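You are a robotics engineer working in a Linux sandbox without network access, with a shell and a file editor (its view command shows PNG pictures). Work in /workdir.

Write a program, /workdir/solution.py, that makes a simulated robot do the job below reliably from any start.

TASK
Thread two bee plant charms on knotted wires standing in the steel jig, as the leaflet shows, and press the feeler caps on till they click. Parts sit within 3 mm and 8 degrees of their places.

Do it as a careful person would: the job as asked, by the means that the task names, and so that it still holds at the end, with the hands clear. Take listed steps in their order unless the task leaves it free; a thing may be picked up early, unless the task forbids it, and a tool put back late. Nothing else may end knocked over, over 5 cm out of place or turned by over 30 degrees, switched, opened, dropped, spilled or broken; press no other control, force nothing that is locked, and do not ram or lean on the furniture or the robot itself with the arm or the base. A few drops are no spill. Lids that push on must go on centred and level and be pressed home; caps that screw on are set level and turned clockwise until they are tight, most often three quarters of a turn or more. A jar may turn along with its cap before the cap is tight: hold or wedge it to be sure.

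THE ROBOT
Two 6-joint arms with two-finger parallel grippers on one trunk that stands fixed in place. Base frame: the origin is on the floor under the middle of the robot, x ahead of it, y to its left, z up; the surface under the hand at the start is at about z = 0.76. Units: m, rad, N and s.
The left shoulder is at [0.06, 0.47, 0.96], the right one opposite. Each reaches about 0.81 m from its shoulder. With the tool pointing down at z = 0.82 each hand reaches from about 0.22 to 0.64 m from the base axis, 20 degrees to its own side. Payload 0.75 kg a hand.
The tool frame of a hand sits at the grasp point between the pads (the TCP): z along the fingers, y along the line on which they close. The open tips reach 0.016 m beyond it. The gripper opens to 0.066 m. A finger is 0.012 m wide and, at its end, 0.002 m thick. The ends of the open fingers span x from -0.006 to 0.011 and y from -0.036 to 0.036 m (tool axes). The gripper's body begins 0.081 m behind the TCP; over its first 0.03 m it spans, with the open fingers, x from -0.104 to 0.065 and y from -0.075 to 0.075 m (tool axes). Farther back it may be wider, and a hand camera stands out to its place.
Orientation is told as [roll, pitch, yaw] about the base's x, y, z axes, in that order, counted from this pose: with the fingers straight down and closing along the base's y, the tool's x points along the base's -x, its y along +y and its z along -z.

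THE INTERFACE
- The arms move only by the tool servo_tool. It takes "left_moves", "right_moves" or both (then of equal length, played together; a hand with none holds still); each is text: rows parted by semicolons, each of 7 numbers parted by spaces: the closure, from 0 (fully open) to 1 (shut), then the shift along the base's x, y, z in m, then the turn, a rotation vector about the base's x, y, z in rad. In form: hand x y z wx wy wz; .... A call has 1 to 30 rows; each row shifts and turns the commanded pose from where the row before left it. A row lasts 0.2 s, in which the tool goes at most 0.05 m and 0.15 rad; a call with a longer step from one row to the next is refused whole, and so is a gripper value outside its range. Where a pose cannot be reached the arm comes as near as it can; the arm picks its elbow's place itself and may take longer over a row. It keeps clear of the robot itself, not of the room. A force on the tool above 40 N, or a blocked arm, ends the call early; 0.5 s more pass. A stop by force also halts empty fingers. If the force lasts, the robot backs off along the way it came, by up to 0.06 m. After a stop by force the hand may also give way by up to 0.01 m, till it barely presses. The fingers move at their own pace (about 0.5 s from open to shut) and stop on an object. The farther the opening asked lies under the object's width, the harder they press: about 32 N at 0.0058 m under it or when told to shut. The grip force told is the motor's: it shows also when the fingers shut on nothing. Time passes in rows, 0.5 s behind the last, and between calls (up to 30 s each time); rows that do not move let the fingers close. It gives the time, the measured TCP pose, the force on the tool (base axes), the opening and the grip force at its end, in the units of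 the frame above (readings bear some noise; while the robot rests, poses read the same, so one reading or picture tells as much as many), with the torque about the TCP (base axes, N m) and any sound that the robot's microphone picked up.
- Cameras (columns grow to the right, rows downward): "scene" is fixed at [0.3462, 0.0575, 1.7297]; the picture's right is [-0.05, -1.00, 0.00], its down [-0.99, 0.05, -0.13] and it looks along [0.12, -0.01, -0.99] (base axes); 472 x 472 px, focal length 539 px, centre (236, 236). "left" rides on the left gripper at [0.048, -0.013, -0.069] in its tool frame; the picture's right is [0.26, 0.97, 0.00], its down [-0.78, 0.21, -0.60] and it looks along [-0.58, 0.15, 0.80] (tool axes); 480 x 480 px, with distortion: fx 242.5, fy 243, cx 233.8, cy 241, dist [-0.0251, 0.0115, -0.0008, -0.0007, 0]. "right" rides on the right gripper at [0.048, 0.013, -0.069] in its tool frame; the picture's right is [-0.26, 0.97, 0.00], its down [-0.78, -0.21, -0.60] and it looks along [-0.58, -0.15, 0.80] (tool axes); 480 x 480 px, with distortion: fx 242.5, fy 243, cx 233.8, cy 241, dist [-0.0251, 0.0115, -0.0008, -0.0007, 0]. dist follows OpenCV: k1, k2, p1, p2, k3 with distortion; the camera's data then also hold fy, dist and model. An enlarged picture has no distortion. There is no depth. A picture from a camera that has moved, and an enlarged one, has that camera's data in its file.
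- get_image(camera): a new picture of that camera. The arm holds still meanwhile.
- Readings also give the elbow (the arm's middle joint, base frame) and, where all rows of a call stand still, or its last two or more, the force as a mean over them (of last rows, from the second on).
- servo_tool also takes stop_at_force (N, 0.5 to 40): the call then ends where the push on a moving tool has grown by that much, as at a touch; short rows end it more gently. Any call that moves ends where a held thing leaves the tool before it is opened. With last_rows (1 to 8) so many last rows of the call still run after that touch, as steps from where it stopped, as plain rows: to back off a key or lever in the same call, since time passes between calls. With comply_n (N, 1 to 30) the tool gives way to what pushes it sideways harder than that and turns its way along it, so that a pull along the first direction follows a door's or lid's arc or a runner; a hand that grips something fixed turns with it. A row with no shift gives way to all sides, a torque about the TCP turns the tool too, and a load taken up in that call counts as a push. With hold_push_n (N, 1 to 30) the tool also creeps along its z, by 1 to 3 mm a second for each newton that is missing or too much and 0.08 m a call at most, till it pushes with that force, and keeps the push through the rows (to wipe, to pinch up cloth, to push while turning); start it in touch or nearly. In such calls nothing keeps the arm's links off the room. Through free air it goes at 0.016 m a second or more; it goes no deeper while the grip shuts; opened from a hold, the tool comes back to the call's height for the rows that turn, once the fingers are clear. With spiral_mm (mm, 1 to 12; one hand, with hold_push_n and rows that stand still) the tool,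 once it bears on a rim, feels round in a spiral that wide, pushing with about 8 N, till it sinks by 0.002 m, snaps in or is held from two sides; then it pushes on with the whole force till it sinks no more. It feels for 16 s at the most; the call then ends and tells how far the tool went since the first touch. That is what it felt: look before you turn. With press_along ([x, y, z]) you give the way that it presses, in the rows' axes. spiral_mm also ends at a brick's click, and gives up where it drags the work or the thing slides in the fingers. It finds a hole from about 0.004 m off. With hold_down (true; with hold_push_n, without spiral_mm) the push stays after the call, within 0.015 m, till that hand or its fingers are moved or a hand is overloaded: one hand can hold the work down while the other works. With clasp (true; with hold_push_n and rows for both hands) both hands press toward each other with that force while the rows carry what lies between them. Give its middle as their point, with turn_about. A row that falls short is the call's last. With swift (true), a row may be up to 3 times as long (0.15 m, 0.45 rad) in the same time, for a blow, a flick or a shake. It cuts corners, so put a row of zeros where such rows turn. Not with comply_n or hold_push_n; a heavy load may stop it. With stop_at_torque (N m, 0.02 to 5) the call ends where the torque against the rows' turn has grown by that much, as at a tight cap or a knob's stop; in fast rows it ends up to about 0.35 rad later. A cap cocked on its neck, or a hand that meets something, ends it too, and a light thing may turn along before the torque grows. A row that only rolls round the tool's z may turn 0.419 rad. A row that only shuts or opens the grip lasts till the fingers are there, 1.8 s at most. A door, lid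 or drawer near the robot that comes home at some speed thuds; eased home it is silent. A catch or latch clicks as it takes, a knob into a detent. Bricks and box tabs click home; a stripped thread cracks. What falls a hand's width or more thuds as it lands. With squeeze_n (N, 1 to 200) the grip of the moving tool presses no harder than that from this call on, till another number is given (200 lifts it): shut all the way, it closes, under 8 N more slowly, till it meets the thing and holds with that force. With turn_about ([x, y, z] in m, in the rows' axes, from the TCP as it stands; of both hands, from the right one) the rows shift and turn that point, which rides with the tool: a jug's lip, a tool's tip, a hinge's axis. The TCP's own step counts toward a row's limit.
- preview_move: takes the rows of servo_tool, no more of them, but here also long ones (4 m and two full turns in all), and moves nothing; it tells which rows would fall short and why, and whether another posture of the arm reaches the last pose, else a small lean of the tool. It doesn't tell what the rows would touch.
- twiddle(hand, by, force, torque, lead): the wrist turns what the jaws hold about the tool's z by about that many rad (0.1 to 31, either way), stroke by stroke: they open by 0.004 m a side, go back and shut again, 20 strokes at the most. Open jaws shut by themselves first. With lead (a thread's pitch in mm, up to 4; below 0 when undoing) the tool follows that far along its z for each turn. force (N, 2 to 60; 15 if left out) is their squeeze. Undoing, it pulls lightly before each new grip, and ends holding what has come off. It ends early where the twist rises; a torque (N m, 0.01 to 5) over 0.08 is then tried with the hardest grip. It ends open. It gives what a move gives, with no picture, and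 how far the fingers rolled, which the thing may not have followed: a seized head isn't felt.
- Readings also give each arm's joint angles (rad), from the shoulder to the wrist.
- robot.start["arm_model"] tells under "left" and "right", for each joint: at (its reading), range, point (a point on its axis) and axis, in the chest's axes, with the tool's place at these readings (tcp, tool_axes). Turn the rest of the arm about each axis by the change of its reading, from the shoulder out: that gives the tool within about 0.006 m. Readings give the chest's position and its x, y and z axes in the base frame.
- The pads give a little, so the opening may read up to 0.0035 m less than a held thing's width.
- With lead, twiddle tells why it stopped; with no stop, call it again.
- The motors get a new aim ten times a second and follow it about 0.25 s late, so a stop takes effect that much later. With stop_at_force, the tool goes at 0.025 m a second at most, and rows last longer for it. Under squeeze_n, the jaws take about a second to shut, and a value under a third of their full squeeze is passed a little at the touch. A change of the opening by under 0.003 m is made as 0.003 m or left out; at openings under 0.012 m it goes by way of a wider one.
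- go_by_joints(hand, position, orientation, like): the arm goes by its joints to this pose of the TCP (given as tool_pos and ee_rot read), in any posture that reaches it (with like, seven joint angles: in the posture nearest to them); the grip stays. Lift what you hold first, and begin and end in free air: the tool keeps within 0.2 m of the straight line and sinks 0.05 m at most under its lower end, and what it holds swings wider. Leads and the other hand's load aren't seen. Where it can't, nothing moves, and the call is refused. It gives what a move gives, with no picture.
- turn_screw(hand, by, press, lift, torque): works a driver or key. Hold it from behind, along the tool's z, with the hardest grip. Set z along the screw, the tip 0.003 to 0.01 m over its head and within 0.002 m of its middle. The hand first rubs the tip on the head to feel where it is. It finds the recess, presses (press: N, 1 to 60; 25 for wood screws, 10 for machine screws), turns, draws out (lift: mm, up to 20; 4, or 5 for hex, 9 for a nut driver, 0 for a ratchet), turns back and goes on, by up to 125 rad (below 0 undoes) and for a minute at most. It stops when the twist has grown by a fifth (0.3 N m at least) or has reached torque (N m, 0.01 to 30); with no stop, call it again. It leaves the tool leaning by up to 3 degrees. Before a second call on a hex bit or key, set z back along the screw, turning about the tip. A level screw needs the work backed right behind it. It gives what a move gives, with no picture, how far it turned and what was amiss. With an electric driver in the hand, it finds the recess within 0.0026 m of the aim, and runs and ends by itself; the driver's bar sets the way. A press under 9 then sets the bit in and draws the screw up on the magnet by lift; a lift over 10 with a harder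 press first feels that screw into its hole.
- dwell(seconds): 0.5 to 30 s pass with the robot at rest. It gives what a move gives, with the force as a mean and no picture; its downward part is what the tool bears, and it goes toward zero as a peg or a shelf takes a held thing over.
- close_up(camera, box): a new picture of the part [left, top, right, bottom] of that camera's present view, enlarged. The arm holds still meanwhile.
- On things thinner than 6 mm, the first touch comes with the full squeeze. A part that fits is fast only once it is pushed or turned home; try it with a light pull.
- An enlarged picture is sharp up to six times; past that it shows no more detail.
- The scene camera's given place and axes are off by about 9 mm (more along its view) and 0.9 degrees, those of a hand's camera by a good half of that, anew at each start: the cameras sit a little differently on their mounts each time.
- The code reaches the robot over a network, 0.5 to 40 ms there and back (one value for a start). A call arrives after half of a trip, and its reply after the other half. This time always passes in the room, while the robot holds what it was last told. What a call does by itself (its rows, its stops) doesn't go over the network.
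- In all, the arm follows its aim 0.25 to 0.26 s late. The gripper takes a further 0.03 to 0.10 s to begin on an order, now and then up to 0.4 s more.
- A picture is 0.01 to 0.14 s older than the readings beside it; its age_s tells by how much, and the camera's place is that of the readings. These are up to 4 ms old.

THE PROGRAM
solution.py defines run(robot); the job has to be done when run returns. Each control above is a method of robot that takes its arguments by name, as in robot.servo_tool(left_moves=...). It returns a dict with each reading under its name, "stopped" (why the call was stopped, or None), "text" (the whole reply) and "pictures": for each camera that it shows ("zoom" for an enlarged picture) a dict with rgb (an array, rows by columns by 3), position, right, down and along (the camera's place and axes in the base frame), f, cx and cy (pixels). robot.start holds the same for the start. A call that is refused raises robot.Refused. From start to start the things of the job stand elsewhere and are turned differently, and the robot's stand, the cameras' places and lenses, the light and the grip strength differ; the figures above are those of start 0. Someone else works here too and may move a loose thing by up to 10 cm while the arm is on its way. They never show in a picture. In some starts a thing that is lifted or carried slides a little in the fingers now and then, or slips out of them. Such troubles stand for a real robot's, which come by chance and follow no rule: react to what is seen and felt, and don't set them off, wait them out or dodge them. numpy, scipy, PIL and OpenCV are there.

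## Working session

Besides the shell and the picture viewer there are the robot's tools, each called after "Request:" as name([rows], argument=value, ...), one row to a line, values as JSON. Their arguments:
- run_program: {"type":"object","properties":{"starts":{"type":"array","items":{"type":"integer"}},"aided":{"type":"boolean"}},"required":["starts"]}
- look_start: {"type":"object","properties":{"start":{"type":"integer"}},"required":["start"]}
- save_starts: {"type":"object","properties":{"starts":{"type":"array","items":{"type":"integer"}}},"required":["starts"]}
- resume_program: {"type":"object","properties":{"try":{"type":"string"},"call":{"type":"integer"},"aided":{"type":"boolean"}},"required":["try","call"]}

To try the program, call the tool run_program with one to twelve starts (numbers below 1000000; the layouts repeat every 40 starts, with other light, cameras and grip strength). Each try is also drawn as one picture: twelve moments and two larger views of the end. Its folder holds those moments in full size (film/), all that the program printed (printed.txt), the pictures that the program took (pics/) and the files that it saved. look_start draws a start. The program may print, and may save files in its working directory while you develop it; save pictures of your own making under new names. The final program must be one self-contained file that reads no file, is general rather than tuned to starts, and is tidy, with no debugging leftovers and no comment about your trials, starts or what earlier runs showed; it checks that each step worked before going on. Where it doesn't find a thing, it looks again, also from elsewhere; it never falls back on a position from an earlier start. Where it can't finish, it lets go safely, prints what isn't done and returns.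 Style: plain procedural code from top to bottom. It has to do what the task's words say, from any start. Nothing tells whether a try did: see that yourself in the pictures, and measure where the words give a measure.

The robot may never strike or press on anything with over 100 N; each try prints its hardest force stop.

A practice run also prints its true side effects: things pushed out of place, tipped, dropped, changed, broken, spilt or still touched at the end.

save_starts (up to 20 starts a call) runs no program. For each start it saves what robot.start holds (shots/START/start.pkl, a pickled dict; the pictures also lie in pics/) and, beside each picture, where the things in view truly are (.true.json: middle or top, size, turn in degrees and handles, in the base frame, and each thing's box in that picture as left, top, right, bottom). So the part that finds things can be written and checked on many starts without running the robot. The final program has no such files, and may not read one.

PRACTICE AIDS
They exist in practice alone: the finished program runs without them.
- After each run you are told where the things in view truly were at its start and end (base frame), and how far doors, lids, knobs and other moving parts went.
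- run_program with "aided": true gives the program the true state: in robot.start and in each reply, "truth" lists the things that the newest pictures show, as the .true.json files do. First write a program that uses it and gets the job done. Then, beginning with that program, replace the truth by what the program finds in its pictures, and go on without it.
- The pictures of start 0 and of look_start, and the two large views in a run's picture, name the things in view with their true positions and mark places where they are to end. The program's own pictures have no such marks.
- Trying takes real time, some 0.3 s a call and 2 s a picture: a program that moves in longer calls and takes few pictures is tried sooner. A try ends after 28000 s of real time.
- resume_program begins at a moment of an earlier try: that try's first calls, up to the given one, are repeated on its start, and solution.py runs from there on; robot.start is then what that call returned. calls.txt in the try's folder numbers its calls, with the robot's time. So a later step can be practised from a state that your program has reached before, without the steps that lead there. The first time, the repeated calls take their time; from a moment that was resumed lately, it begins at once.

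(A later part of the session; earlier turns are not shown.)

```bash
cd /workdir; ls; ls src dev; wc -l src/*.py; cat build.sh; cat src/00*.py 2>/dev/null; cat src/10_base.py
```

```text
__pycache__
build.sh
dev
pics
runs
shots
solution.py
src
start0
dev:
a10.py
a11.py
a12.py
a13.py
a14.py
a3.py
a4.py
a5.py
a6.py
a7.py
a8.py
a9.py
b1.py
b10.py
b11.py
b2.py
b3.py
b4.py
b5.py
b6.py
b7.py
b8.py
b9.py
base0.py
c1.py
c10.py
c11.py
c2.py
c3.py
c4.py
c5.py
c6.py
c7.py
c8.py
c9.py
d1.py
d10.py
d2.py
d3.py
d4.py
d5.py
d6.py
d7.py
d8.py
d9.py
dv.py
dv2.py
e1.py
e2.py
e3.py
e4.py
e5.py
e6.py
e7.py
e8.py
e9.py
fits_body.pkl
fits_cap.pkl
fits_collar.pkl
fits_head.pkl
fits_tail.pkl
fits_wings.pkl
kin0.py
kin1.py
leaf_l.png
leaf_r.png
lib.py
lib0.py
m.png
m1.png
m2.png
m_body.png
m_collar.png
m_head.png
m_tail.png
mont.py
o1
o2
ov.py
ov0.png
ov1.png
plot.py
pnp.pkl
s1.py
s2.py
sim.py
v0.py
x1.py
x2.py
x3.py
x4.py
x5.py
x6.py
x7.py
x8.py
xh.py

src:
10_base.py
15_room.py
20_camera.py
25_shapes.py
30_fit.py
35_survey.py
40_grips.py
50_handle.py
dev_hooks.py
  314 src/10_base.py
  147 src/15_room.py
  284 src/20_camera.py
  135 src/25_shapes.py
  231 src/30_fit.py
  159 src/35_survey.py
  160 src/40_grips.py
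  245 src/50_handle.py
   31 src/dev_hooks.py
 1706 total
#!/bin/bash
# build.sh exp.py : dev build with hooks ; build.sh : dev build of whole ; build.sh final : stripped
cd /workdir
if [ "$1" = final ]; then cat src/[0-9]*.py | grep -v '#DEV$' > solution.py
elif [ -n "$1" ]; then cat src/[0-9]*.py src/dev_hooks.py "$@" > solution.py
else cat src/[0-9]*.py src/dev_hooks.py src/dev_run.py > solution.py; fi
cat src/[0-9]*.py src/dev_hooks.py > dev/lib.py
python -m py_compile solution.py
"""Threads two bee charms on the wires of the jig and presses their caps on.

Lengths are in mm, angles in rad unless a name or comment says degrees. The world frame
lies on the table under the middle of the pin board: x away from the robot, y along the
board, z up. Poses are 4 x 4 matrices.
"""
import cv2
import numpy as np
from scipy.spatial import ConvexHull
from scipy.spatial.transform import Rotation

HANDS = ("left", "right")
SIDE = {"left": 1, "right": -1}
OTHER = {"left": "right", "right": "left"}
UP = np.array([0.0, 0.0, 1.0])
RNG = np.random.default_rng(0)

# What is known of the robot and the bench; run() fills it.
STATE = {}
ARM = {}


# ---------------------------------------------------------------- geometry

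def unit(v):
    v = np.asarray(v, float)
    return v / (np.linalg.norm(v, axis=-1, keepdims=True) + 1e-12)


def length(v):
    return np.linalg.norm(v, axis=-1)


def frame(rotation=np.eye(3), place=(0, 0, 0)):
    rotation, place = np.asarray(rotation, float), np.asarray(place, float)
    pose = np.zeros(np.broadcast_shapes(rotation.shape[:-2], place.shape[:-1]) + (4, 4))
    pose[..., :3, :3], pose[..., :3, 3], pose[..., 3, 3] = rotation, place, 1
    return pose


def shift(place):
    return frame(np.eye(3), place)


def spin(axis, angle):
    """Turn about the x, y or z axis (0, 1, 2)."""
    angle = np.asarray(angle, float)
    pose = np.tile(np.eye(4), angle.shape + (1, 1))
    a, b = (axis + 1) % 3, (axis + 2) % 3
    pose[..., a, a] = pose[..., b, b] = np.cos(angle)
    pose[..., b, a], pose[..., a, b] = np.sin(angle), -np.sin(angle)
    return pose


def inverse(pose):
    back = np.swapaxes(pose[..., :3, :3], -1, -2)
    return frame(back, -(back @ pose[..., :3, 3:])[..., 0])


def carry(pose, points):
    """Points given in a pose's frame, in the frame around it."""
    points = np.asarray(points, float)
    if points.ndim == 1:
        return pose[..., :3, :3] @ points + pose[..., :3, 3]
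    return points @ np.swapaxes(pose[..., :3, :3], -1, -2) + pose[..., None, :3, 3]


def nudged(pose, twist):
    """The pose turned about its own origin by twist[:3] and shifted by twist[3:]."""
    return frame(Rotation.from_rotvec(twist[:3]).as_matrix() @ pose[:3, :3], pose[:3, 3] + twist[3:])


def twist_between(start, end):
    turn = Rotation.from_matrix(end[:3, :3] @ start[:3, :3].T).as_rotvec()
    return np.r_[turn, end[:3, 3] - start[:3, 3]]


def pointing(place, heading, lean, roll=0):
    """Tool pose with the fingers leaning from straight down toward a heading (degrees)."""
    heading, lean, roll = np.radians(heading), np.radians(lean), np.radians(roll)
    return shift(place) @ spin(2, heading) @ spin(1, np.pi - lean) @ spin(2, roll)


# ---------------------------------------------------------------- kinematics

SHOULDER = np.array([60.0, 470.0, 960.0])
UPPER_ARM = np.array([59.55, 0.0, 300.0])
FOREARM, WRIST = 300.0, 199.8
# The elbow stays bent and the wrist keeps to one side of its straight position.
JOINT_LOW = np.array([-3.0, -1.7, 0.45, -2.95, 0.3, -2.95])
JOINT_HIGH = np.array([3.0, 1.17, 2.9, 2.95, 2.1, 2.95])
# Half the play of each joint: how far its aim can run ahead before friction lets it follow.
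PLAY = np.array([2.4, 14.5, 7.5, 2.8, 3.6, 3.0]) * 1e-3
TREMOR = np.array([0.9, 1.3, 2.2, 1.6, 1.3, 2.0]) * 1e-3  # the scatter of the motors' aims
STIFFNESS = np.array([200.0, 260.0, 280.0, 70.0, 125.0, 70.0]) * 1e3  # N mm for each rad


def links(hand, joints):
    """Poses of the elbow, the wrist and the tool in the robot's base frame, by the drawing."""
    q, side = np.moveaxis(np.asarray(joints, float), -1, 0), SIDE[hand]
    elbow = shift(SHOULDER * [1, side, 1]) @ spin(2, -side * q[0]) @ spin(1, q[1]) @ shift(UPPER_ARM) @ spin(1, q[2])
    wrist = elbow @ shift(FOREARM * UP) @ spin(2, -side * q[3]) @ spin(1, q[4])
    return elbow, wrist, wrist @ spin(2, -side * q[5]) @ shift(WRIST * UP)


def solve_joints(hand, tool):
    """The inverse of links(); NaN where the wrist is out of reach."""
    side, upper = SIDE[hand], length(UPPER_ARM)
    wrist = carry(tool, -WRIST * UP) - SHOULDER * [1, side, 1]
    heading = np.arctan2(wrist[..., 1], wrist[..., 0])
    cosine = (length(wrist) ** 2 - upper ** 2 - FOREARM ** 2) / (2 * upper * FOREARM)
    bend = np.arccos(np.where(np.abs(cosine) < 1, cosine, np.nan))
    crank = np.arctan2(UPPER_ARM[0], UPPER_ARM[2])
    lift = (np.arctan2(length(wrist[..., :2]), wrist[..., 2]) - crank
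            - np.arctan2(FOREARM * np.sin(bend), upper + FOREARM * cosine))
    m = spin(1, -lift - bend - crank) @ spin(2, -heading) @ tool
    return np.stack([-side * heading, lift, bend + crank, -side * np.arctan2(m[..., 1, 2], m[..., 0, 2]),
                     np.arccos(np.clip(m[..., 2, 2], -1, 1)), -side * np.arctan2(m[..., 2, 1], -m[..., 2, 0])], -1)


def jacobian(hand, joints):
    """Turn and shift of the tool (rows) for each joint (columns), in the base frame."""
    tools = links(hand, joints + np.vstack([np.zeros(6), np.eye(6) * 1e-6]))[2]
    return np.array([twist_between(tools[0], moved) for moved in tools[1:]]).T / 1e-6


def tool_pose(hand, joints=None):
    """Where the tool truly is in the world at these joint readings (default: now)."""
    arm = ARM[hand]
    return arm["base"] @ links(hand, (arm["joints"] if joints is None else joints) + arm["offsets"])[2]


def joints_for(hand, tool):
    """Joint readings that put the tool at a world pose; NaN where there are none in range."""
    joints = solve_joints(hand, inverse(ARM[hand]["base"]) @ tool) - ARM[hand]["offsets"]
    return np.where(((joints > JOINT_LOW) & (joints < JOINT_HIGH)).all(-1, keepdims=True), joints, np.nan)


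def sag(hand, joints):
    """How far each joint hangs beyond its aim under the arm's weight, and its play there."""
    wrist = links(hand, joints)[1][..., :2, 3] - SHOULDER[:2] * [1, SIDE[hand]]
    load = length(wrist)[..., None] / 510 * np.eye(6)[1] + (1 - np.eye(6)[1])
    return np.array([0, 19.0, 9.0, 0, 0, 0]) * 1e-3 * load, ARM[hand]["play"] * load


# ---------------------------------------------------------------- moving the arms

def take_readings(reply):
    """Merges the joint and tool readings of a reply, and notes sounds and whether a held part is gone."""
    STATE["reply"] = reply
    STATE["heard"] += str(reply.get("heard", ""))
    for hand in HANDS:
        arm = ARM[hand]
        joints = np.delete(np.array(reply[hand + "_joint angles"], float), 2)
        read = frame(Rotation.from_euler("xyz", reply[hand + "_ee_rot"]).as_matrix(),
                     np.array(reply[hand + "_tool_pos"]) * 1e3) @ spin(1, np.pi)
        weight = np.repeat([0.53 / 0.8, 0.53e-3 / 0.12], 3)
        rows = np.vstack([jacobian(hand, joints) * weight[:, None], np.eye(6)])
        gap = twist_between(links(hand, joints)[2], read) * weight
        arm["joints"] = joints + np.linalg.lstsq(rows, np.r_[gap, np.zeros(6)], rcond=None)[0]
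        arm["opening"] = reply[hand + "_opening"] * 1e3
        if arm["held"] and arm["opening"] < arm["held"]["width"] - 2.5:
            log("LOST", arm["held"]["kind"], arm["opening"])  #DEV
            forget(arm["held"])
            arm["held"] = None


def forget(thing):
    STATE["things"] = [other for other in STATE["things"] if other is not thing]


def settle_aim(hand):
    """After a long move the motors' aims are known only to lie within the joints' play."""
    arm = ARM[hand]
    hang, play = sag(hand, arm["joints"])
    rest = arm["joints"] - hang
    arm["aim"] = rest + np.clip(arm.get("aim", rest) - rest, -play, play)
    arm["unsure"][:, 0, 0], arm["unsure"][:, 0, 1], arm["unsure"][:, 1, 0] = (0.5 * play + 1e-3) ** 2, 0, 0


def learn_play(hand, moved):
    """A joint that has just moved trails its aim by its play: a Kalman step for the aim and the play."""
    arm = ARM[hand]
    hang, play = sag(hand, arm["joints"])
    slack = arm["aim"] + hang - arm["joints"]
    way = np.where(np.abs(moved) > 1.3e-3, np.sign(moved), np.sign(slack) * (np.abs(slack) > play))
    arm["unsure"][:, 0, 0] += 0.7e-3 ** 2
    for joint in np.flatnonzero(way):
        row = np.array([1, -way[joint] * play[joint] / arm["play"][joint]])
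        spread, surprise = arm["unsure"][joint] @ row, way[joint] * play[joint] - slack[joint]
        variance = row @ spread + TREMOR[joint] ** 2
        gain = spread / variance / (1 + (surprise ** 2 / variance / 7) ** 2)
        arm["aim"][joint] += gain[0] * surprise
        arm["play"][joint] = np.clip(arm["play"][joint] + gain[1] * surprise, 0.6 * PLAY[joint], 1.7 * PLAY[joint])
        arm["unsure"][joint] -= np.outer(gain, spread)


def send_rows(hand, twists, **options):
    """Plays up to 30 rows of turns and shifts (base frame). False if the robot stopped them."""
    text = ";".join("%.4f %.6f %.6f %.6f %.6f %.6f %.6f" % (ARM[hand]["closure"], *row[3:] / 1e3, *row[:3]) for row in twists)
    reply = STATE["robot"].servo_tool(**{hand + "_moves": text}, **options)
    take_readings(reply)
    if reply["stopped"]:
        ARM[hand]["aim"] = ARM[hand]["joints"].copy()
        settle_aim(hand)
    TRACE.append((hand, np.array(twists).sum(0), ARM[hand]["aim"].copy(), ARM[hand]["joints"], reply["clock"], reply["stopped"], np.r_[reply[hand + "_force"], reply[hand + "_torque"]], ARM[hand]["opening"], reply[hand + "_finger_force"]))  #DEV
    note(hand, reply)  #DEV
    return not reply["stopped"]


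def send_aims(hand, aims):
    """Takes the motors' aims through these joint angles, one row for each."""
    tools = links(hand, np.vstack([ARM[hand]["aim"], aims]))[2]
    rows = [twist_between(a, b) for a, b in zip(tools, tools[1:])]
    parts = [int(max(length(row[3:]) / 48, length(row[:3]) / 0.145)) + 1 for row in rows]
    ARM[hand]["aim"] = np.array(aims[-1])
    return send_rows(hand, ([row / n for row, n in zip(rows, parts) for _ in range(n)] + [np.zeros(6)])[:30])


def relax(hand):
    """Takes the aims back to where the arm is, so that it no longer presses on anything."""
    rest = ARM[hand]["joints"] - sag(hand, ARM[hand]["joints"])[0]
    send_aims(hand, np.linspace(ARM[hand]["aim"], rest, int(np.abs(rest - ARM[hand]["aim"]).max() / 0.02) + 2)[1:])
    settle_aim(hand)


def follow(hand, corners, pace=30.0):
    """Runs along straight lines in joint space, aiming past sag and play. Pace is in mm a row."""
    arm, path = ARM[hand], [ARM[hand]["joints"]]
    for corner in corners:
        tools = links(hand, np.linspace(path[-1], corner, 9))[2]
        steps = np.array([twist_between(a, b) for a, b in zip(tools, tools[1:])])
        count = 8 * max(length(steps[:, :3]).max() / 0.1, length(steps[:, 3:]).max() / pace,
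                        np.abs(corner - path[-1]).max() / 8 / 0.15)
        path += list(np.linspace(path[-1], corner, int(count) + 2)[1:])
    path = np.array(path)
    hang, play = sag(hand, path[1:])
    aims = path[1:] - hang + play * np.tanh(np.diff(path, axis=0) / 5e-4)
    for first in range(0, len(aims), 24):
        wanted = path[:first + 25][-1]
        done = send_aims(hand, aims[first:first + 24]) and np.abs(arm["joints"] - wanted).max() < 0.06
        if not done and pushed(hand, 7):
            relax(hand)
        settle_aim(hand)
        if not done:
            log("fell short", hand, arm["joints"], wanted, STATE["reply"]["text"][:300])  #DEV
            return False
    return True


def pushed(hand, by=5.0):
    """Whether the force on the tool is more than the joints' friction explains, which is mostly level."""
    return length(np.multiply(STATE["reply"][hand + "_force"], [0.4, 0.4, 1])) > by


def tip_slopes(hand, tip):
    """Where a tool point is in the world, and how far it goes for each joint's turn."""
    places = carry(tool_pose(hand, ARM[hand]["joints"] + np.vstack([np.zeros(6), np.eye(6) * 1e-6])), tip)
    return places[0], (places[1:] - places[0]) / 1e-6


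def step_to(hand, tip, goal, heading):
    """One pure shift of the aim that brings a tool point on along a heading, toward a world goal.

    Turns are taken in coarse jumps, so fine moves only shift. The shift is chosen by trying many
    against the joints' play and the scatter of the motors' aims.
    """
    arm, before = ARM[hand], ARM[hand]["joints"]
    hang, play = sag(hand, before)
    per_shift = arm["base"][:3, :3] @ np.linalg.inv(jacobian(hand, arm["aim"]))[:, 3:].T
    place, per_joint = tip_slopes(hand, tip)
    scatter = RNG.normal(0, 0.5, (12, 1, 3)) @ per_shift + RNG.normal(0, 1, (12, 1, 6)) * np.sqrt(arm["unsure"][:, 0, 0])
    slacks = arm["aim"] + hang - before + np.vstack([scatter, -scatter])
    best, least = goal - place, 0.8 * (goal - place) @ heading
    for spread, count in ((4.0, 500), (1.5, 200), (0.6, 150), (0.25, 80)):
        shifts = best + np.vstack([np.zeros(3), RNG.normal(0, spread, (count, 3))])
        shifts += np.outer(np.maximum(least - shifts @ heading, 0), heading)
        ahead = slacks + shifts @ per_shift
        miss = (ahead - np.clip(ahead, -play, play)) @ per_joint + place - goal
        cost = (miss ** 2).sum(-1) - 0.5 * miss[..., 2] ** 2 - 0.4 * (miss @ heading) ** 2
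        best = shifts[(cost.mean(0) + 0.002 * length(shifts) ** 2).argmin()]
    best = best @ arm["base"][:3, :3]
    aim = solve_joints(hand, shift(best) @ links(hand, arm["aim"])[2])
    if np.isnan(aim).any():
        return False
    arm["aim"], count = aim, int(length(best) / 5) + 1
    done = send_rows(hand, [np.r_[0, 0, 0, best / count]] * count + [np.zeros(6)])
    if not pushed(hand, 4):
        learn_play(hand, arm["joints"] - before)
    return done


def glide(hand, tip, goal, stride=4.0, within=1.0, heading=None):
    """Brings a tool point to a world goal in small steps that never turn back. False if it is held up.

    It comes along the given heading, or else straight from where it is.
    """
    heading = unit(goal - carry(tool_pose(hand), tip) if heading is None else heading)
    for _ in range(int(length(goal - carry(tool_pose(hand), tip)) / stride) + 14):
        left = (goal - carry(tool_pose(hand), tip)) @ heading
        log("    glide", carry(tool_pose(hand), tip) - goal + left * heading, round(left, 1), STATE["reply"][hand + "_force"])  #DEV
        if left < within:
            return True
        ahead = goal - heading * (left - left / np.ceil(left / stride))
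        if not step_to(hand, tip, ahead, heading) or pushed(hand):
            break
    return (goal - carry(tool_pose(hand), tip)) @ heading < within


def set_fingers(hand, opening, squeeze=200):
    ARM[hand]["closure"] = float(np.clip(1 - opening / 66, 0, 1))
    send_rows(hand, [np.zeros(6)] * 2, squeeze_n=squeeze)
```

```bash
cd /workdir; cat src/15_room.py; cat src/20_camera.py
```

```text
# ---------------------------------------------------------------- the hand's shape, obstacles and paths

TIP = 16.3  # the fingers end this far beyond the tool's origin
PAD = np.array([4.0, 0.0, 13.0])  # where they hold small things
BOARD, MAT, MAT_TOP = np.array([85.0, 200.0]), np.array([79.0, 194.0]), 10.1
JIG_MIDDLE, JIG, JIG_TOP = np.array([10.0, 0.0]), np.array([24.0, 55.0]), 38.0
BLOCKS, BLOCK_TOP, DISH = np.array([[54.0, 95.0], [54.0, -95.0]]), 34.0, (160.0, 275.0)
PEGS = [(x, y * side) for x, y in ((2, 90), (2, 130), (2, 172), (54, 158), (-50, 105), (-50, 155)) for side in (1, -1)]
PARK = (-190, 330, 270)


def finger_section(depth, opening):
    """Limits in x and the inner and outer y of a finger at a depth behind its end."""
    inner, root = opening / 2 + 0.108 * min(depth, 34), max(depth - 34, 0)
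    return (max(-0.9 - 0.364 * depth - 0.1 * root, -32), 8.8 + 0.2 * depth + 0.25 * root,
            inner, inner + min(1.45 + 0.34 * depth + 0.45 * root, 28))


def hand_balls(hand, opening):
    """The hand as balls (x, y, z, radius) in the tool frame, with more margin farther from the tips."""
    balls = []
    for depth in (0.7, 3.5, 7, 11.5, 17, 25, 35, 47, 60, 74):
        low, high, inner, outer = finger_section(depth, opening)
        radius = (outer - inner) / 2
        for x in np.linspace(low + radius, high - radius, 4 if depth < 10 else 3):
            balls += [(x, side * (inner + radius), TIP - depth, radius + 0.06 * depth) for side in (1, -1)]
    balls += [(x, y, -88, 27) for x in (-12, 12) for y in (-58, -29, 0, 29, 58)]
    balls += [(*(ARM[hand]["mount"][:3, 3] + [3, 0, -11]), 18), (32, -13 * SIDE[hand], -84, 12)]
    balls += [(-10, 0, -125, 40), (-10, 0, -160, 40), (0, 0, -200, 42), (-55, 0, -120, 22), (-95, 10, -116, 36), (-95, -10, -116, 36)]
    return np.array(balls, float)


def arm_balls(hand, joints, opening, load=None):
    """Centres in the world and radii of the balls of a hand, its forearm and what it holds."""
    balls = hand_balls(hand, opening)
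    balls = balls if load is None else np.vstack([load, balls])
    elbow, wrist, tool = (ARM[hand]["base"] @ link for link in links(hand, joints + ARM[hand]["offsets"]))
    forearm = carry(elbow, np.outer([0, 60, 120, 180, 235], UP))
    return np.concatenate([carry(tool, balls[:, :3]), forearm], -2), np.r_[balls[:, 3], [36.0] * 5]


def boxes(centres, halves=0.0, radii=0.0):
    """Obstacles are rounded boxes: centre, half sizes, radius."""
    centres = np.reshape(centres, (-1, 3))
    return np.hstack([centres, np.broadcast_to(halves, centres.shape), np.broadcast_to(radii, len(centres))[:, None]])


def bench():
    """Table, board, jig, blocks, dish, pegs, the clutter behind and beside them, and the robot's trunk."""
    return np.vstack([
        boxes([0, 0, -50], [1000, 1000, 50]), boxes([0, 0, 0], [*BOARD, MAT_TOP]),
        boxes(STATE["jig"][:3, 3], np.abs(STATE["jig"][:3, :3]) @ [*JIG, JIG_TOP]),
        boxes([[*block, 0] for block in BLOCKS], [11, 11, BLOCK_TOP]), boxes([*DISH, 0], [36, 36, 5], 22),
        boxes([[*peg, 11] for peg in PEGS], 0, 5), boxes([[*peg, 15] for peg in PEGS], [0, 0, 5], 1),
        boxes([400, 0, 0], [195, 1000, 270]), boxes([[0, 700, 0], [0, -700, 0]], [1000, 310, 110]),
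        boxes(carry(ARM["left"]["base"], [0, 0, 700]), [165, 560, 230])])


def obstacles(hand, without=()):
    """Everything that a hand must keep clear of, but for the named things."""
    other = OTHER[hand]
    centres, radii = arm_balls(other, np.array([ARM[other]["joints"], *ARM[other]["sweep"]]), ARM[other]["opening"])
    stout = (radii > 6) | (np.arange(len(radii)) % 4 == 0)
    found = [bench()] + [boxes(balls[stout], 0, radii[stout] + 8) for balls in centres]
    found += [thing_boxes(thing) for thing in STATE["things"] if all(thing is not skip for skip in without)]
    return np.vstack(found)


def gaps(centres, radii, things):
    """Free distance from each ball to the nearest obstacle."""
    flat = np.float32(centres).reshape(-1, 3)
    low, high = flat.min(0) - radii.max() - 30, flat.max(0) + radii.max() + 30
    reach = things[:, 3:6] + things[:, 6:]
    nearest = np.full(len(flat), 30 + radii.max(), np.float32)
    for thing in np.float32(things[((things[:, :3] + reach > low) & (things[:, :3] - reach < high)).all(1)]):
        outside = np.abs(flat - thing[:3]) - thing[3:6]
        beyond = np.maximum(outside, 0)
        distance = np.sqrt(np.einsum("ij,ij->i", beyond, beyond))
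        if thing[3:6].all():
            distance += np.minimum(np.maximum(np.maximum(outside[:, 0], outside[:, 1]), outside[:, 2]), 0)
        np.minimum(nearest, distance - thing[6], out=nearest)
    return np.minimum(nearest.reshape(centres.shape[:-1]) - radii, 30)


def clearance(hand, joints, opening, things, load=None):
    """Least free distance of the arm in each posture, also between its wrist box and its own forearm."""
    centres, radii = arm_balls(hand, joints, opening, load)
    own = length(centres[..., -7:-5, None, :] - centres[..., None, -5:, :]).min((-1, -2)) - 62
    return np.minimum(gaps(centres, radii, things).min(-1), np.where(own < 0, own, 30))


def free_way(hand, goal, margin, wander):
    """Postures that lead to a goal posture clear of everything, lifting over things if need be; None if none do."""
    arm, held = ARM[hand], ARM[hand]["held"]
    start, things = arm["joints"], obstacles(hand, [held])
    load = None if held is None else load_balls(held["kind"], held["grip"])
    ends = clearance(hand, np.array([start, goal]), arm["opening"], things, load) - 1.5
    if ends[1] < -2:
        log("goal blocked", hand, ends)  #DEV
        return None
    raised = [lift * np.eye(6)[1] for lift in (0, 0.05, 0.12, 0.22, 0.35)]
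    ways = [[start - a, goal - b] for a in raised for b in raised if not wander]
    ways.sort(key=lambda way: -way[0][1] - way[1][1])
    for _ in range(150):
        middle = (start + goal) / 2 + RNG.normal(0, [0.25, 0.2, 0.25, 0.4, 0.3, 0.4]) - raised[4]
        ways.append([start - raised[RNG.integers(5)], np.clip(middle, JOINT_LOW, JOINT_HIGH), goal - raised[RNG.integers(5)]])
    for way in ways:
        corners = [start] + way + [goal]
        path = np.vstack([np.linspace(a, b, int(np.abs(b - a) @ [70, 70, 50, 20, 25, 12]) + 2)
                          for a, b in zip(corners, corners[1:])])
        tips = tool_pose(hand, path)[:, :3, 3]
        needed = np.minimum(ends[0] + 0.15 * length(tips - tips[0]), ends[1] + 0.15 * length(tips - tips[-1]))
        needed = np.minimum(needed, margin)
        if all((clearance(hand, path[first::5], arm["opening"], things, load) >= needed[first::5]).all()
               for first in (0, 2, 4, 1, 3)):
            return [b for a, b in zip(corners, corners[1:]) if np.abs(b - a).max() > 1e-6] or [goal]
    log("no way for", hand, ends)  #DEV
    return None


def travel(hand, goal, margin=12.0):
    """Goes to a posture, by another way if the arm falls short. False if it doesn't get there."""
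    for attempt in range(0 if np.isnan(goal).any() else 3):
        corners = free_way(hand, goal, margin, attempt > 0)
        if corners is None or follow(hand, corners):
            return corners is not None
    return False


def park(hand):
    goal = joints_for(hand, pointing(np.multiply(PARK, [1, SIDE[hand], 1]), 0, 0))
    return np.abs(goal - ARM[hand]["joints"]).max() < 0.05 or travel(hand, goal)


def straight(hand, goal, pace=10.0):
    """Takes the tool along a straight line to a pose, or as far along it as the arm reaches."""
    start = tool_pose(hand)
    twist = twist_between(start, goal)
    count = int(length(twist[3:]) / 15 + length(twist[:3]) / 0.1) + 1
    poses = np.array([nudged(start, twist * share) for share in np.linspace(0, 1, count + 1)[1:]])
    corners = solve_joints(hand, inverse(ARM[hand]["base"]) @ poses) - ARM[hand]["offsets"]
    jumps = np.abs(np.diff(np.vstack([ARM[hand]["joints"], corners]), axis=0)).max(1)
    usable = (jumps < 0.5) & ((corners > JOINT_LOW - 0.08) & (corners < JOINT_HIGH + 0.08)).all(1)
    corners = corners[np.cumsum(~usable) == 0]
    return len(corners) > 0 and follow(hand, corners, pace) and len(corners) == count


# ---------------------------------------------------------------- pictures

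def camera_frame(picture):
    left, _, right = np.linalg.svd(np.array([picture["right"], picture["down"], picture["along"]]).T)
    return frame(left @ right, np.array(picture["position"]) * 1e3)


def make_view(picture, pose):
    return dict(rgb=np.asarray(picture["rgb"], np.float32), pose=pose, f=picture["f"],
                centre=np.array([picture["cx"], picture["cy"]]) - 0.5)


def camera_pose(camera):
    return STATE["scene"] if camera == "scene" else tool_pose(camera) @ ARM[camera]["mount"]


def project(view, points):
    local = carry(inverse(view["pose"]), points)
    return local[..., :2] / np.maximum(local[..., 2:], 1) * view["f"] + view["centre"]


def rays(view, pixels):
    """World directions through pixels, scaled to a depth of one."""
    flat = (np.asarray(pixels, float) - view["centre"]) / view["f"]
    return np.concatenate([flat, np.ones_like(flat[..., :1])], -1) @ view["pose"][:3, :3].T


def look(camera, at=None, span=60.0):
    """An undistorted picture: the whole view, or about span mm across around a world point."""
    whole = STATE["robot"].start["pictures"][camera]
    size, pose = whole["rgb"].shape[0], camera_pose(camera)
    middle, half = np.full(2, size / 2), size / 2
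    if at is not None:
        local = carry(inverse(pose), at)
        half = np.clip(span / 2 / max(local[2], 1) * whole["f"], size / 12, size / 2)
        middle = np.clip(project(make_view(whole, pose), at), half, size - half)
    box = [float(edge) for edge in np.r_[middle - half, middle + half]]
    view = make_view(STATE["robot"].close_up(camera=camera, box=box)["pictures"]["zoom"], pose)
    view["camera"] = camera
    view["arms"] = {hand: (ARM[hand]["joints"], ARM[hand]["opening"]) for hand in HANDS}
    keep(view)  #DEV
    return view


def sample(image, pixels):
    """Interpolates a grey or colour image; the border goes on outside it."""
    flat = np.float32(pixels).reshape(-1, pixels.shape[-2] if pixels.ndim > 2 else 1, 2)
    values = cv2.remap(image, flat, None, cv2.INTER_LINEAR, borderMode=cv2.BORDER_REPLICATE)
    return values.reshape(pixels.shape[:-1] + image.shape[2:])


def in_picture(view, pixels, border=3):
    return ((pixels > border) & (pixels < len(view["rgb"]) - 1 - border)).all(-1)


def peak(scores, places):
    """Place and height of the highest score in each row, between the samples."""
    index, row = scores[:, 1:-1].argmax(1) + 1, np.arange(len(scores))
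    before, top, after = scores[row, index - 1], scores[row, index], scores[row, index + 1]
    bend = np.clip((before - after) / (2 * (before - 2 * top + after) - 1e-9), -1, 1)
    return places[index] + bend * (places[1] - places[0]), top


def pixel_slopes(view, points, normals):
    """How many pixels each point moves along its picture normal for 1 mm along each world axis."""
    local = carry(inverse(view["pose"]), points)
    inward = -(normals * local[:, :2]).sum(1, keepdims=True) / local[:, 2:]
    return np.hstack([normals, inward]) @ view["pose"][:3, :3].T * view["f"] / local[:, 2:]


# ---------------------------------------------------------------- the board, and calibration on it

TABLE_HEIGHT = 760.0
# Tool places and attitudes (heading, lean, roll) for the left hand; the right hand mirrors them.
CALIBRATION_POSES = (
    (-130, 90, 250, -10, 0, 0), (-120, 130, 190, -5, 35, 0), (-150, 40, 180, -20, 15, 35), (-40, 190, 185, -85, 30, -10),
    (-110, 220, 200, -60, -10, -30), (20, 120, 230, -50, 35, 130), (10, 90, 230, -35, 35, -130), (-60, 60, 190, -50, 25, 10))


def blueness(view):
    return cv2.GaussianBlur(view["rgb"][..., 2] - view["rgb"][..., 0], (0, 0), 0.7)


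def find_board(pictures):
    """Rough pose of the board in the base frame, from its blue mat."""
    grid = np.stack(np.meshgrid(np.arange(200, 850, 5.0), np.arange(-500, 500, 5.0), [TABLE_HEIGHT + MAT_TOP]), -1)[:, :, 0]
    votes = np.zeros(grid.shape[:2], np.float32)
    for camera, picture in pictures.items():
        view = make_view(picture, camera_frame(picture))
        pixels = project(view, grid)
        blue, bright = sample(blueness(view), pixels) > 25, sample(view["rgb"].max(2), pixels) > 70
        votes += np.where(blue, 1, -0.5 * bright) * in_picture(view, pixels) * (1 if camera == "scene" else 0.3)
    best = (-np.inf, None)
    for yaw in np.radians(np.arange(-40, 41, 2)):
        local = np.abs(carry(spin(2, -yaw), grid[:91, :91] - grid[45, 45])[..., :2]) - MAT
        mat = np.where(local.max(-1) < 0, 1, -1.0 * (local.max(-1) < 25)).astype(np.float32)
        fit = cv2.filter2D(votes, -1, mat, borderType=cv2.BORDER_CONSTANT)
        if fit.max() > best[0]:
            place = grid[np.unravel_index(fit.argmax(), fit.shape)]
            best = (fit.max(), shift(place - MAT_TOP * UP) @ spin(2, yaw))
    return best[1]


def board_edges():
    """Points on the edges of the mat and of the jig's top: place, direction, way to the blue side, on the mat."""
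    rows = []
    for middle, half, height, way in ((0, MAT, MAT_TOP, -1), (JIG_MIDDLE, JIG, JIG_TOP, 1)):
        for across in (0, 1):
            out, along = np.eye(3)[across], np.eye(3)[1 - across]
            for side in (-1, 1):
                for run in np.arange(2, 2 * half[1 - across], 4.5) - half[1 - across]:
                    place = np.r_[middle + np.zeros(2), height] + out * side * half[across] + along * run
                    rows.append(np.r_[place, along, out * side * way, way < 0])
    rows = np.array(rows)
    return rows[:, :3], rows[:, 3:6], rows[:, 6:9], rows[:, 9] > 0


def rising_edge(image, usable, pixels, normals, reach):
    places = np.arange(-reach - 1.5, reach + 1.6, 0.5)
    line = pixels[:, None] + places[:, None] * normals[:, None]
    values = sample(image, line)
    rise = (values[:, 4:] - values[:, :-4]) * (in_picture(dict(rgb=image), line) & (sample(usable, line) > 0.9))[:, 2:-2]
    return peak(rise, places[2:-2])


def fit_board(view, reaches):
    """Camera pose from the board's edges, with its covariance; None if too little of them shows."""
    view, start = dict(view), view["pose"]
    points, along, to_blue, on_mat = board_edges()
    blue, not_red = blueness(view), cv2.GaussianBlur(-view["rgb"][..., 0], (0, 0), 0.5)
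    dark = (cv2.GaussianBlur(view["rgb"].max(2), (0, 0), 1) < 62) & (blue < 12)
    usable = 1 - cv2.dilate(np.float32(dark), np.ones((7, 7)))
    for reach in reaches:
        pixels = project(view, points)
        normals = unit(project(view, points + along * 0.1) - pixels)[:, ::-1] * [-1, 1]
        normals *= np.sign(((project(view, points + to_blue * 0.1) - pixels) * normals).sum(1))[:, None]
        gap, rise = rising_edge(blue, usable, pixels, normals, reach)
        good = (rise > np.where(on_mat, 35, 14)) & (on_mat | (reach < 15))
        good &= carry(inverse(view["pose"]), points)[:, 2] > 20
        if reach <= 3:
            sharper, rise = rising_edge(not_red, usable, pixels, normals, reach)
            good, gap = good & (rise > 10) & (np.abs(sharper - gap) < 1.2), sharper
        if good.sum() < 40:
            return None
        seen, normals = (pixels + gap[:, None] * normals)[good], normals[good]
        for slack in (3, 3, 1, 1, 1, 1):
            miss = ((seen - project(view, points[good])) * normals).sum(1)
            slopes = pixel_slopes(view, points[good], normals)
            rows = -np.hstack([np.cross(points[good] - view["pose"][:3, 3], slopes), slopes])
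            scale = max(0.4, 0.15 * reach) * slack
            weight = 1 / (1 + (miss / scale) ** 2) ** 2
            prior = np.diag(np.repeat([0.08, 15.0], 3) ** -2) * scale ** 2 * (10 if reach > 5 else 0.1)
            normal = rows.T @ (rows * weight[:, None]) + prior
            pull = rows.T @ (weight * miss) - prior @ twist_between(start, view["pose"])
            view["pose"] = nudged(view["pose"], np.linalg.solve(normal, pull))
    fitting = np.abs(miss) < 0.8
    if fitting.sum() < 40 or fitting.mean() < 0.7:
        return None
    return view["pose"], np.linalg.inv(normal) * 0.8 ** 2


def calibrate(hand, sightings, drawn_base, drawn_mount, pad_seen=None):
    """Fits joint offsets, the arm's base and the camera's mount to (joints, camera pose, covariance) sightings."""
    spread = np.r_[0.03, 0.03, 0.03, 0.05, 0.05, 0.08, 0.01, 0.01, 0.04, 20, 20, 6, 0.008, 0.008, 0.008, 5, 5, 5]
    floor = np.diag(np.repeat([1.5e-3, 0.4], 3) ** 2)
    whiten = [np.linalg.inv(np.linalg.cholesky(covariance + floor)) for _, _, covariance in sightings]
    joints = np.array([sighting[0] for sighting in sightings])
    shoulder = shift(SHOULDER * [1, SIDE[hand], 1])

    def misses(scaled):
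        values = scaled * spread
        ARM[hand].update(offsets=values[:6], mount=nudged(drawn_mount, values[12:]),
                         base=nudged(drawn_base @ shoulder, values[6:12]) @ inverse(shoulder))
        cameras = tool_pose(hand, joints) @ ARM[hand]["mount"]
        pad = np.zeros(3) if pad_seen is None else (carry(ARM[hand]["mount"], pad_seen) - PAD) / [0.15, 0.05, 0.25]
        return np.array([w @ twist_between(camera, seen[1]) for w, camera, seen in zip(whiten, cameras, sightings)]
                        + [np.r_[pad, 0, 0, 0]])

    scaled, trust = np.zeros(18), np.ones((len(sightings) + 1, 1))
    for _ in range(6):
        miss = misses(scaled)
        rows = np.array([((misses(scaled + step) - miss) * trust).ravel() for step in np.eye(18) * 1e-4]).T / 1e-4
        scaled -= np.linalg.solve(rows.T @ rows + np.eye(18), rows.T @ (miss * trust).ravel() + scaled)
        trust = 1 / np.sqrt(1 + (length(misses(scaled))[:, None] / 5) ** 2)
    return length(misses(scaled))[:-1]


def find_pad(hand, views):
    """Where the middle of the pads lies in the camera's frame, from the outline of the fingers."""
    SHAPES["fingers"] = fingers_shape(ARM[hand]["opening"])
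    aloft = shift(600 * UP)
    copies = [dict(view, pose=aloft @ ARM[hand]["mount"], arms={}) for view in views]
    fit = refine("fingers", aloft @ shift(PAD), copies, [0.01] * len(views), (0.002, 0.002, 0.002, 2, 2, 2),
                 reaches=(2.5, 2.5, 1.5, 1, 0.7, 0.7))
    log("pad", hand, fit["pose"][:3, 3] - 600 * UP - PAD, round(fit["score"], 2))  #DEV
    return carry(inverse(copies[0]["pose"]), fit["pose"][:3, 3])


def calibrate_arm(hand):
    """Looks at the board from several postures and fits the arm's true geometry. Returns the views."""
    side, drawn = SIDE[hand], (ARM[hand]["base"], ARM[hand]["mount"])
    views, sightings = [], []
    for x, y, z, heading, lean, roll in CALIBRATION_POSES:
        joints = joints_for(hand, pointing((x, y * side, z), heading * side, lean, roll * side))
        if np.isnan(joints[0]) or not travel(hand, joints):
            log("calibration pose left out", hand, x, y, z)  #DEV
            continue
        views.append(look(hand))
        fit = fit_board(views[-1], (30, 20, 12, 6, 3, 2) if len(sightings) < 4 else (12, 6, 3, 2))
        if fit:
            sightings.append((ARM[hand]["joints"], *fit))
            calibrate(hand, sightings, *drawn)
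    sightings = []
    for view in views:
        view["pose"] = tool_pose(hand, view["arms"][hand][0]) @ ARM[hand]["mount"]
        fit = fit_board(view, (12, 6, 3, 2))
        if fit:
            sightings.append((view["arms"][hand][0], *fit))
            view["pose"] = fit[0]
    miss = calibrate(hand, sightings, *drawn, find_pad(hand, views)) if sightings else np.zeros(0)
    log("calibrated", hand, len(views), miss.round(1), (ARM[hand]["offsets"] * 1e3).round(0), twist_between(drawn[1], ARM[hand]["mount"]) * [1e3, 1e3, 1e3, 1, 1, 1])  #DEV
    return views if (miss < 8).sum() >= 4 else None


def wake(robot):
    """Takes the first readings and a first guess at where the board and the cameras are."""
    STATE.clear()
    STATE.update(robot=robot, things=[], heard="", jig=shift([*JIG_MIDDLE, 0]))
    pictures = robot.start["pictures"]
    base = inverse(find_board(pictures))
    for hand in HANDS:
        ARM[hand] = dict(base=base, offsets=np.zeros(6), closure=0.0, held=None, sweep=[], play=PLAY.copy(),
                         unsure=np.array([np.diag([0, (share * play) ** 2]) for play, share in zip(PLAY, (0.3, 0.1, 0.1, 0.2, 0.15, 0.2))]))
    take_readings(robot.start)
    for hand in HANDS:
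        settle_aim(hand)
        ARM[hand]["mount"] = inverse(links(hand, ARM[hand]["joints"])[2]) @ camera_frame(pictures[hand])
    STATE["scene"] = base @ camera_frame(pictures["scene"])


# ---------------------------------------------------------------- places to look from

def effort(hand, joints):
    """How far postures are from the present one, with a surcharge near the ends of the joints' ranges."""
    room = np.minimum(joints - JOINT_LOW, JOINT_HIGH - joints)
    return np.abs(joints - ARM[hand]["joints"]) @ [1, 1, 1, 0.4, 0.5, 0.3] + 8 * np.maximum(0.2 - room, 0).sum(-1)


def viewpoints(hand, at, size, distances, elevations, count=14000):
    """Random free postures from which neither arm hides a thing of some size from a hand's camera, and the cameras' places."""
    arm, other, draw = ARM[hand], ARM[OTHER[hand]], lambda low, high: RNG.uniform(low, high, count)
    distance, aside = draw(*distances), np.radians(draw(-8, 42))
    sight = shift(at) @ spin(2, draw(-np.pi, np.pi)) @ spin(1, np.radians(90 + draw(*elevations)))
    tools = (sight @ shift(-np.outer(distance, UP)) @ spin(2, RNG.vonmises(0, 1.0, count)) @ spin(1, aside)
             @ shift(-arm["mount"][:3, 3]))
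    joints = joints_for(hand, tools)
    fingers = hand_balls(hand, arm["opening"])[:70]
    offsets = fingers[:, :3] - arm["mount"][:3, 3]
    ahead = np.c_[-np.sin(aside), np.zeros(count), np.cos(aside)] @ offsets.T
    off_line = np.sqrt(np.maximum(length(offsets) ** 2 - ahead ** 2, 0)) - fingers[:, 3]
    usable = ~np.isnan(joints[:, 0]) & (off_line > ahead / distance[:, None] * size / 2).all(1)
    joints, cameras = joints[usable], (tools[usable] @ arm["mount"])[:, :3, 3]
    if len(joints):
        centres, radii = arm_balls(OTHER[hand], other["joints"], other["opening"])
        line = at + (cameras - at)[:, None] * np.linspace(0.15, 0.9, 16)[:, None]
        usable = gaps(line, np.zeros(1), boxes(centres[radii > 9], 0, radii[radii > 9])).min(1) > 5
        usable &= clearance(hand, joints, arm["opening"], obstacles(hand)) > 12
        joints, cameras = joints[usable], cameras[usable]
    return joints, cameras


def place_camera(hand, marks, size, distances, elevations, dislike, without):
    """Brings a hand's camera to where it sees some world points. dislike() is a cost for the side that it looks from."""
    at, other = marks.mean(0), OTHER[hand]
    if ARM[hand]["opening"] < 60:
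        set_fingers(hand, 66)
    joints, cameras = viewpoints(hand, at, size, distances, elevations)
    cost = 0.25 * effort(hand, joints) + length(cameras - at) / 100 + dislike(unit(cameras - at))
    solids = screens(dict(camera=hand, arms={other: (ARM[other]["joints"], ARM[other]["opening"])}), without)
    choices = np.argsort(cost)[:500]
    cost = cost[choices] + [6 * hidden(cameras[choice], marks, solids).any(1).mean() for choice in choices]
    return any(travel(hand, joints[choice]) for choice in choices[np.argsort(cost)[:24:6]])
```

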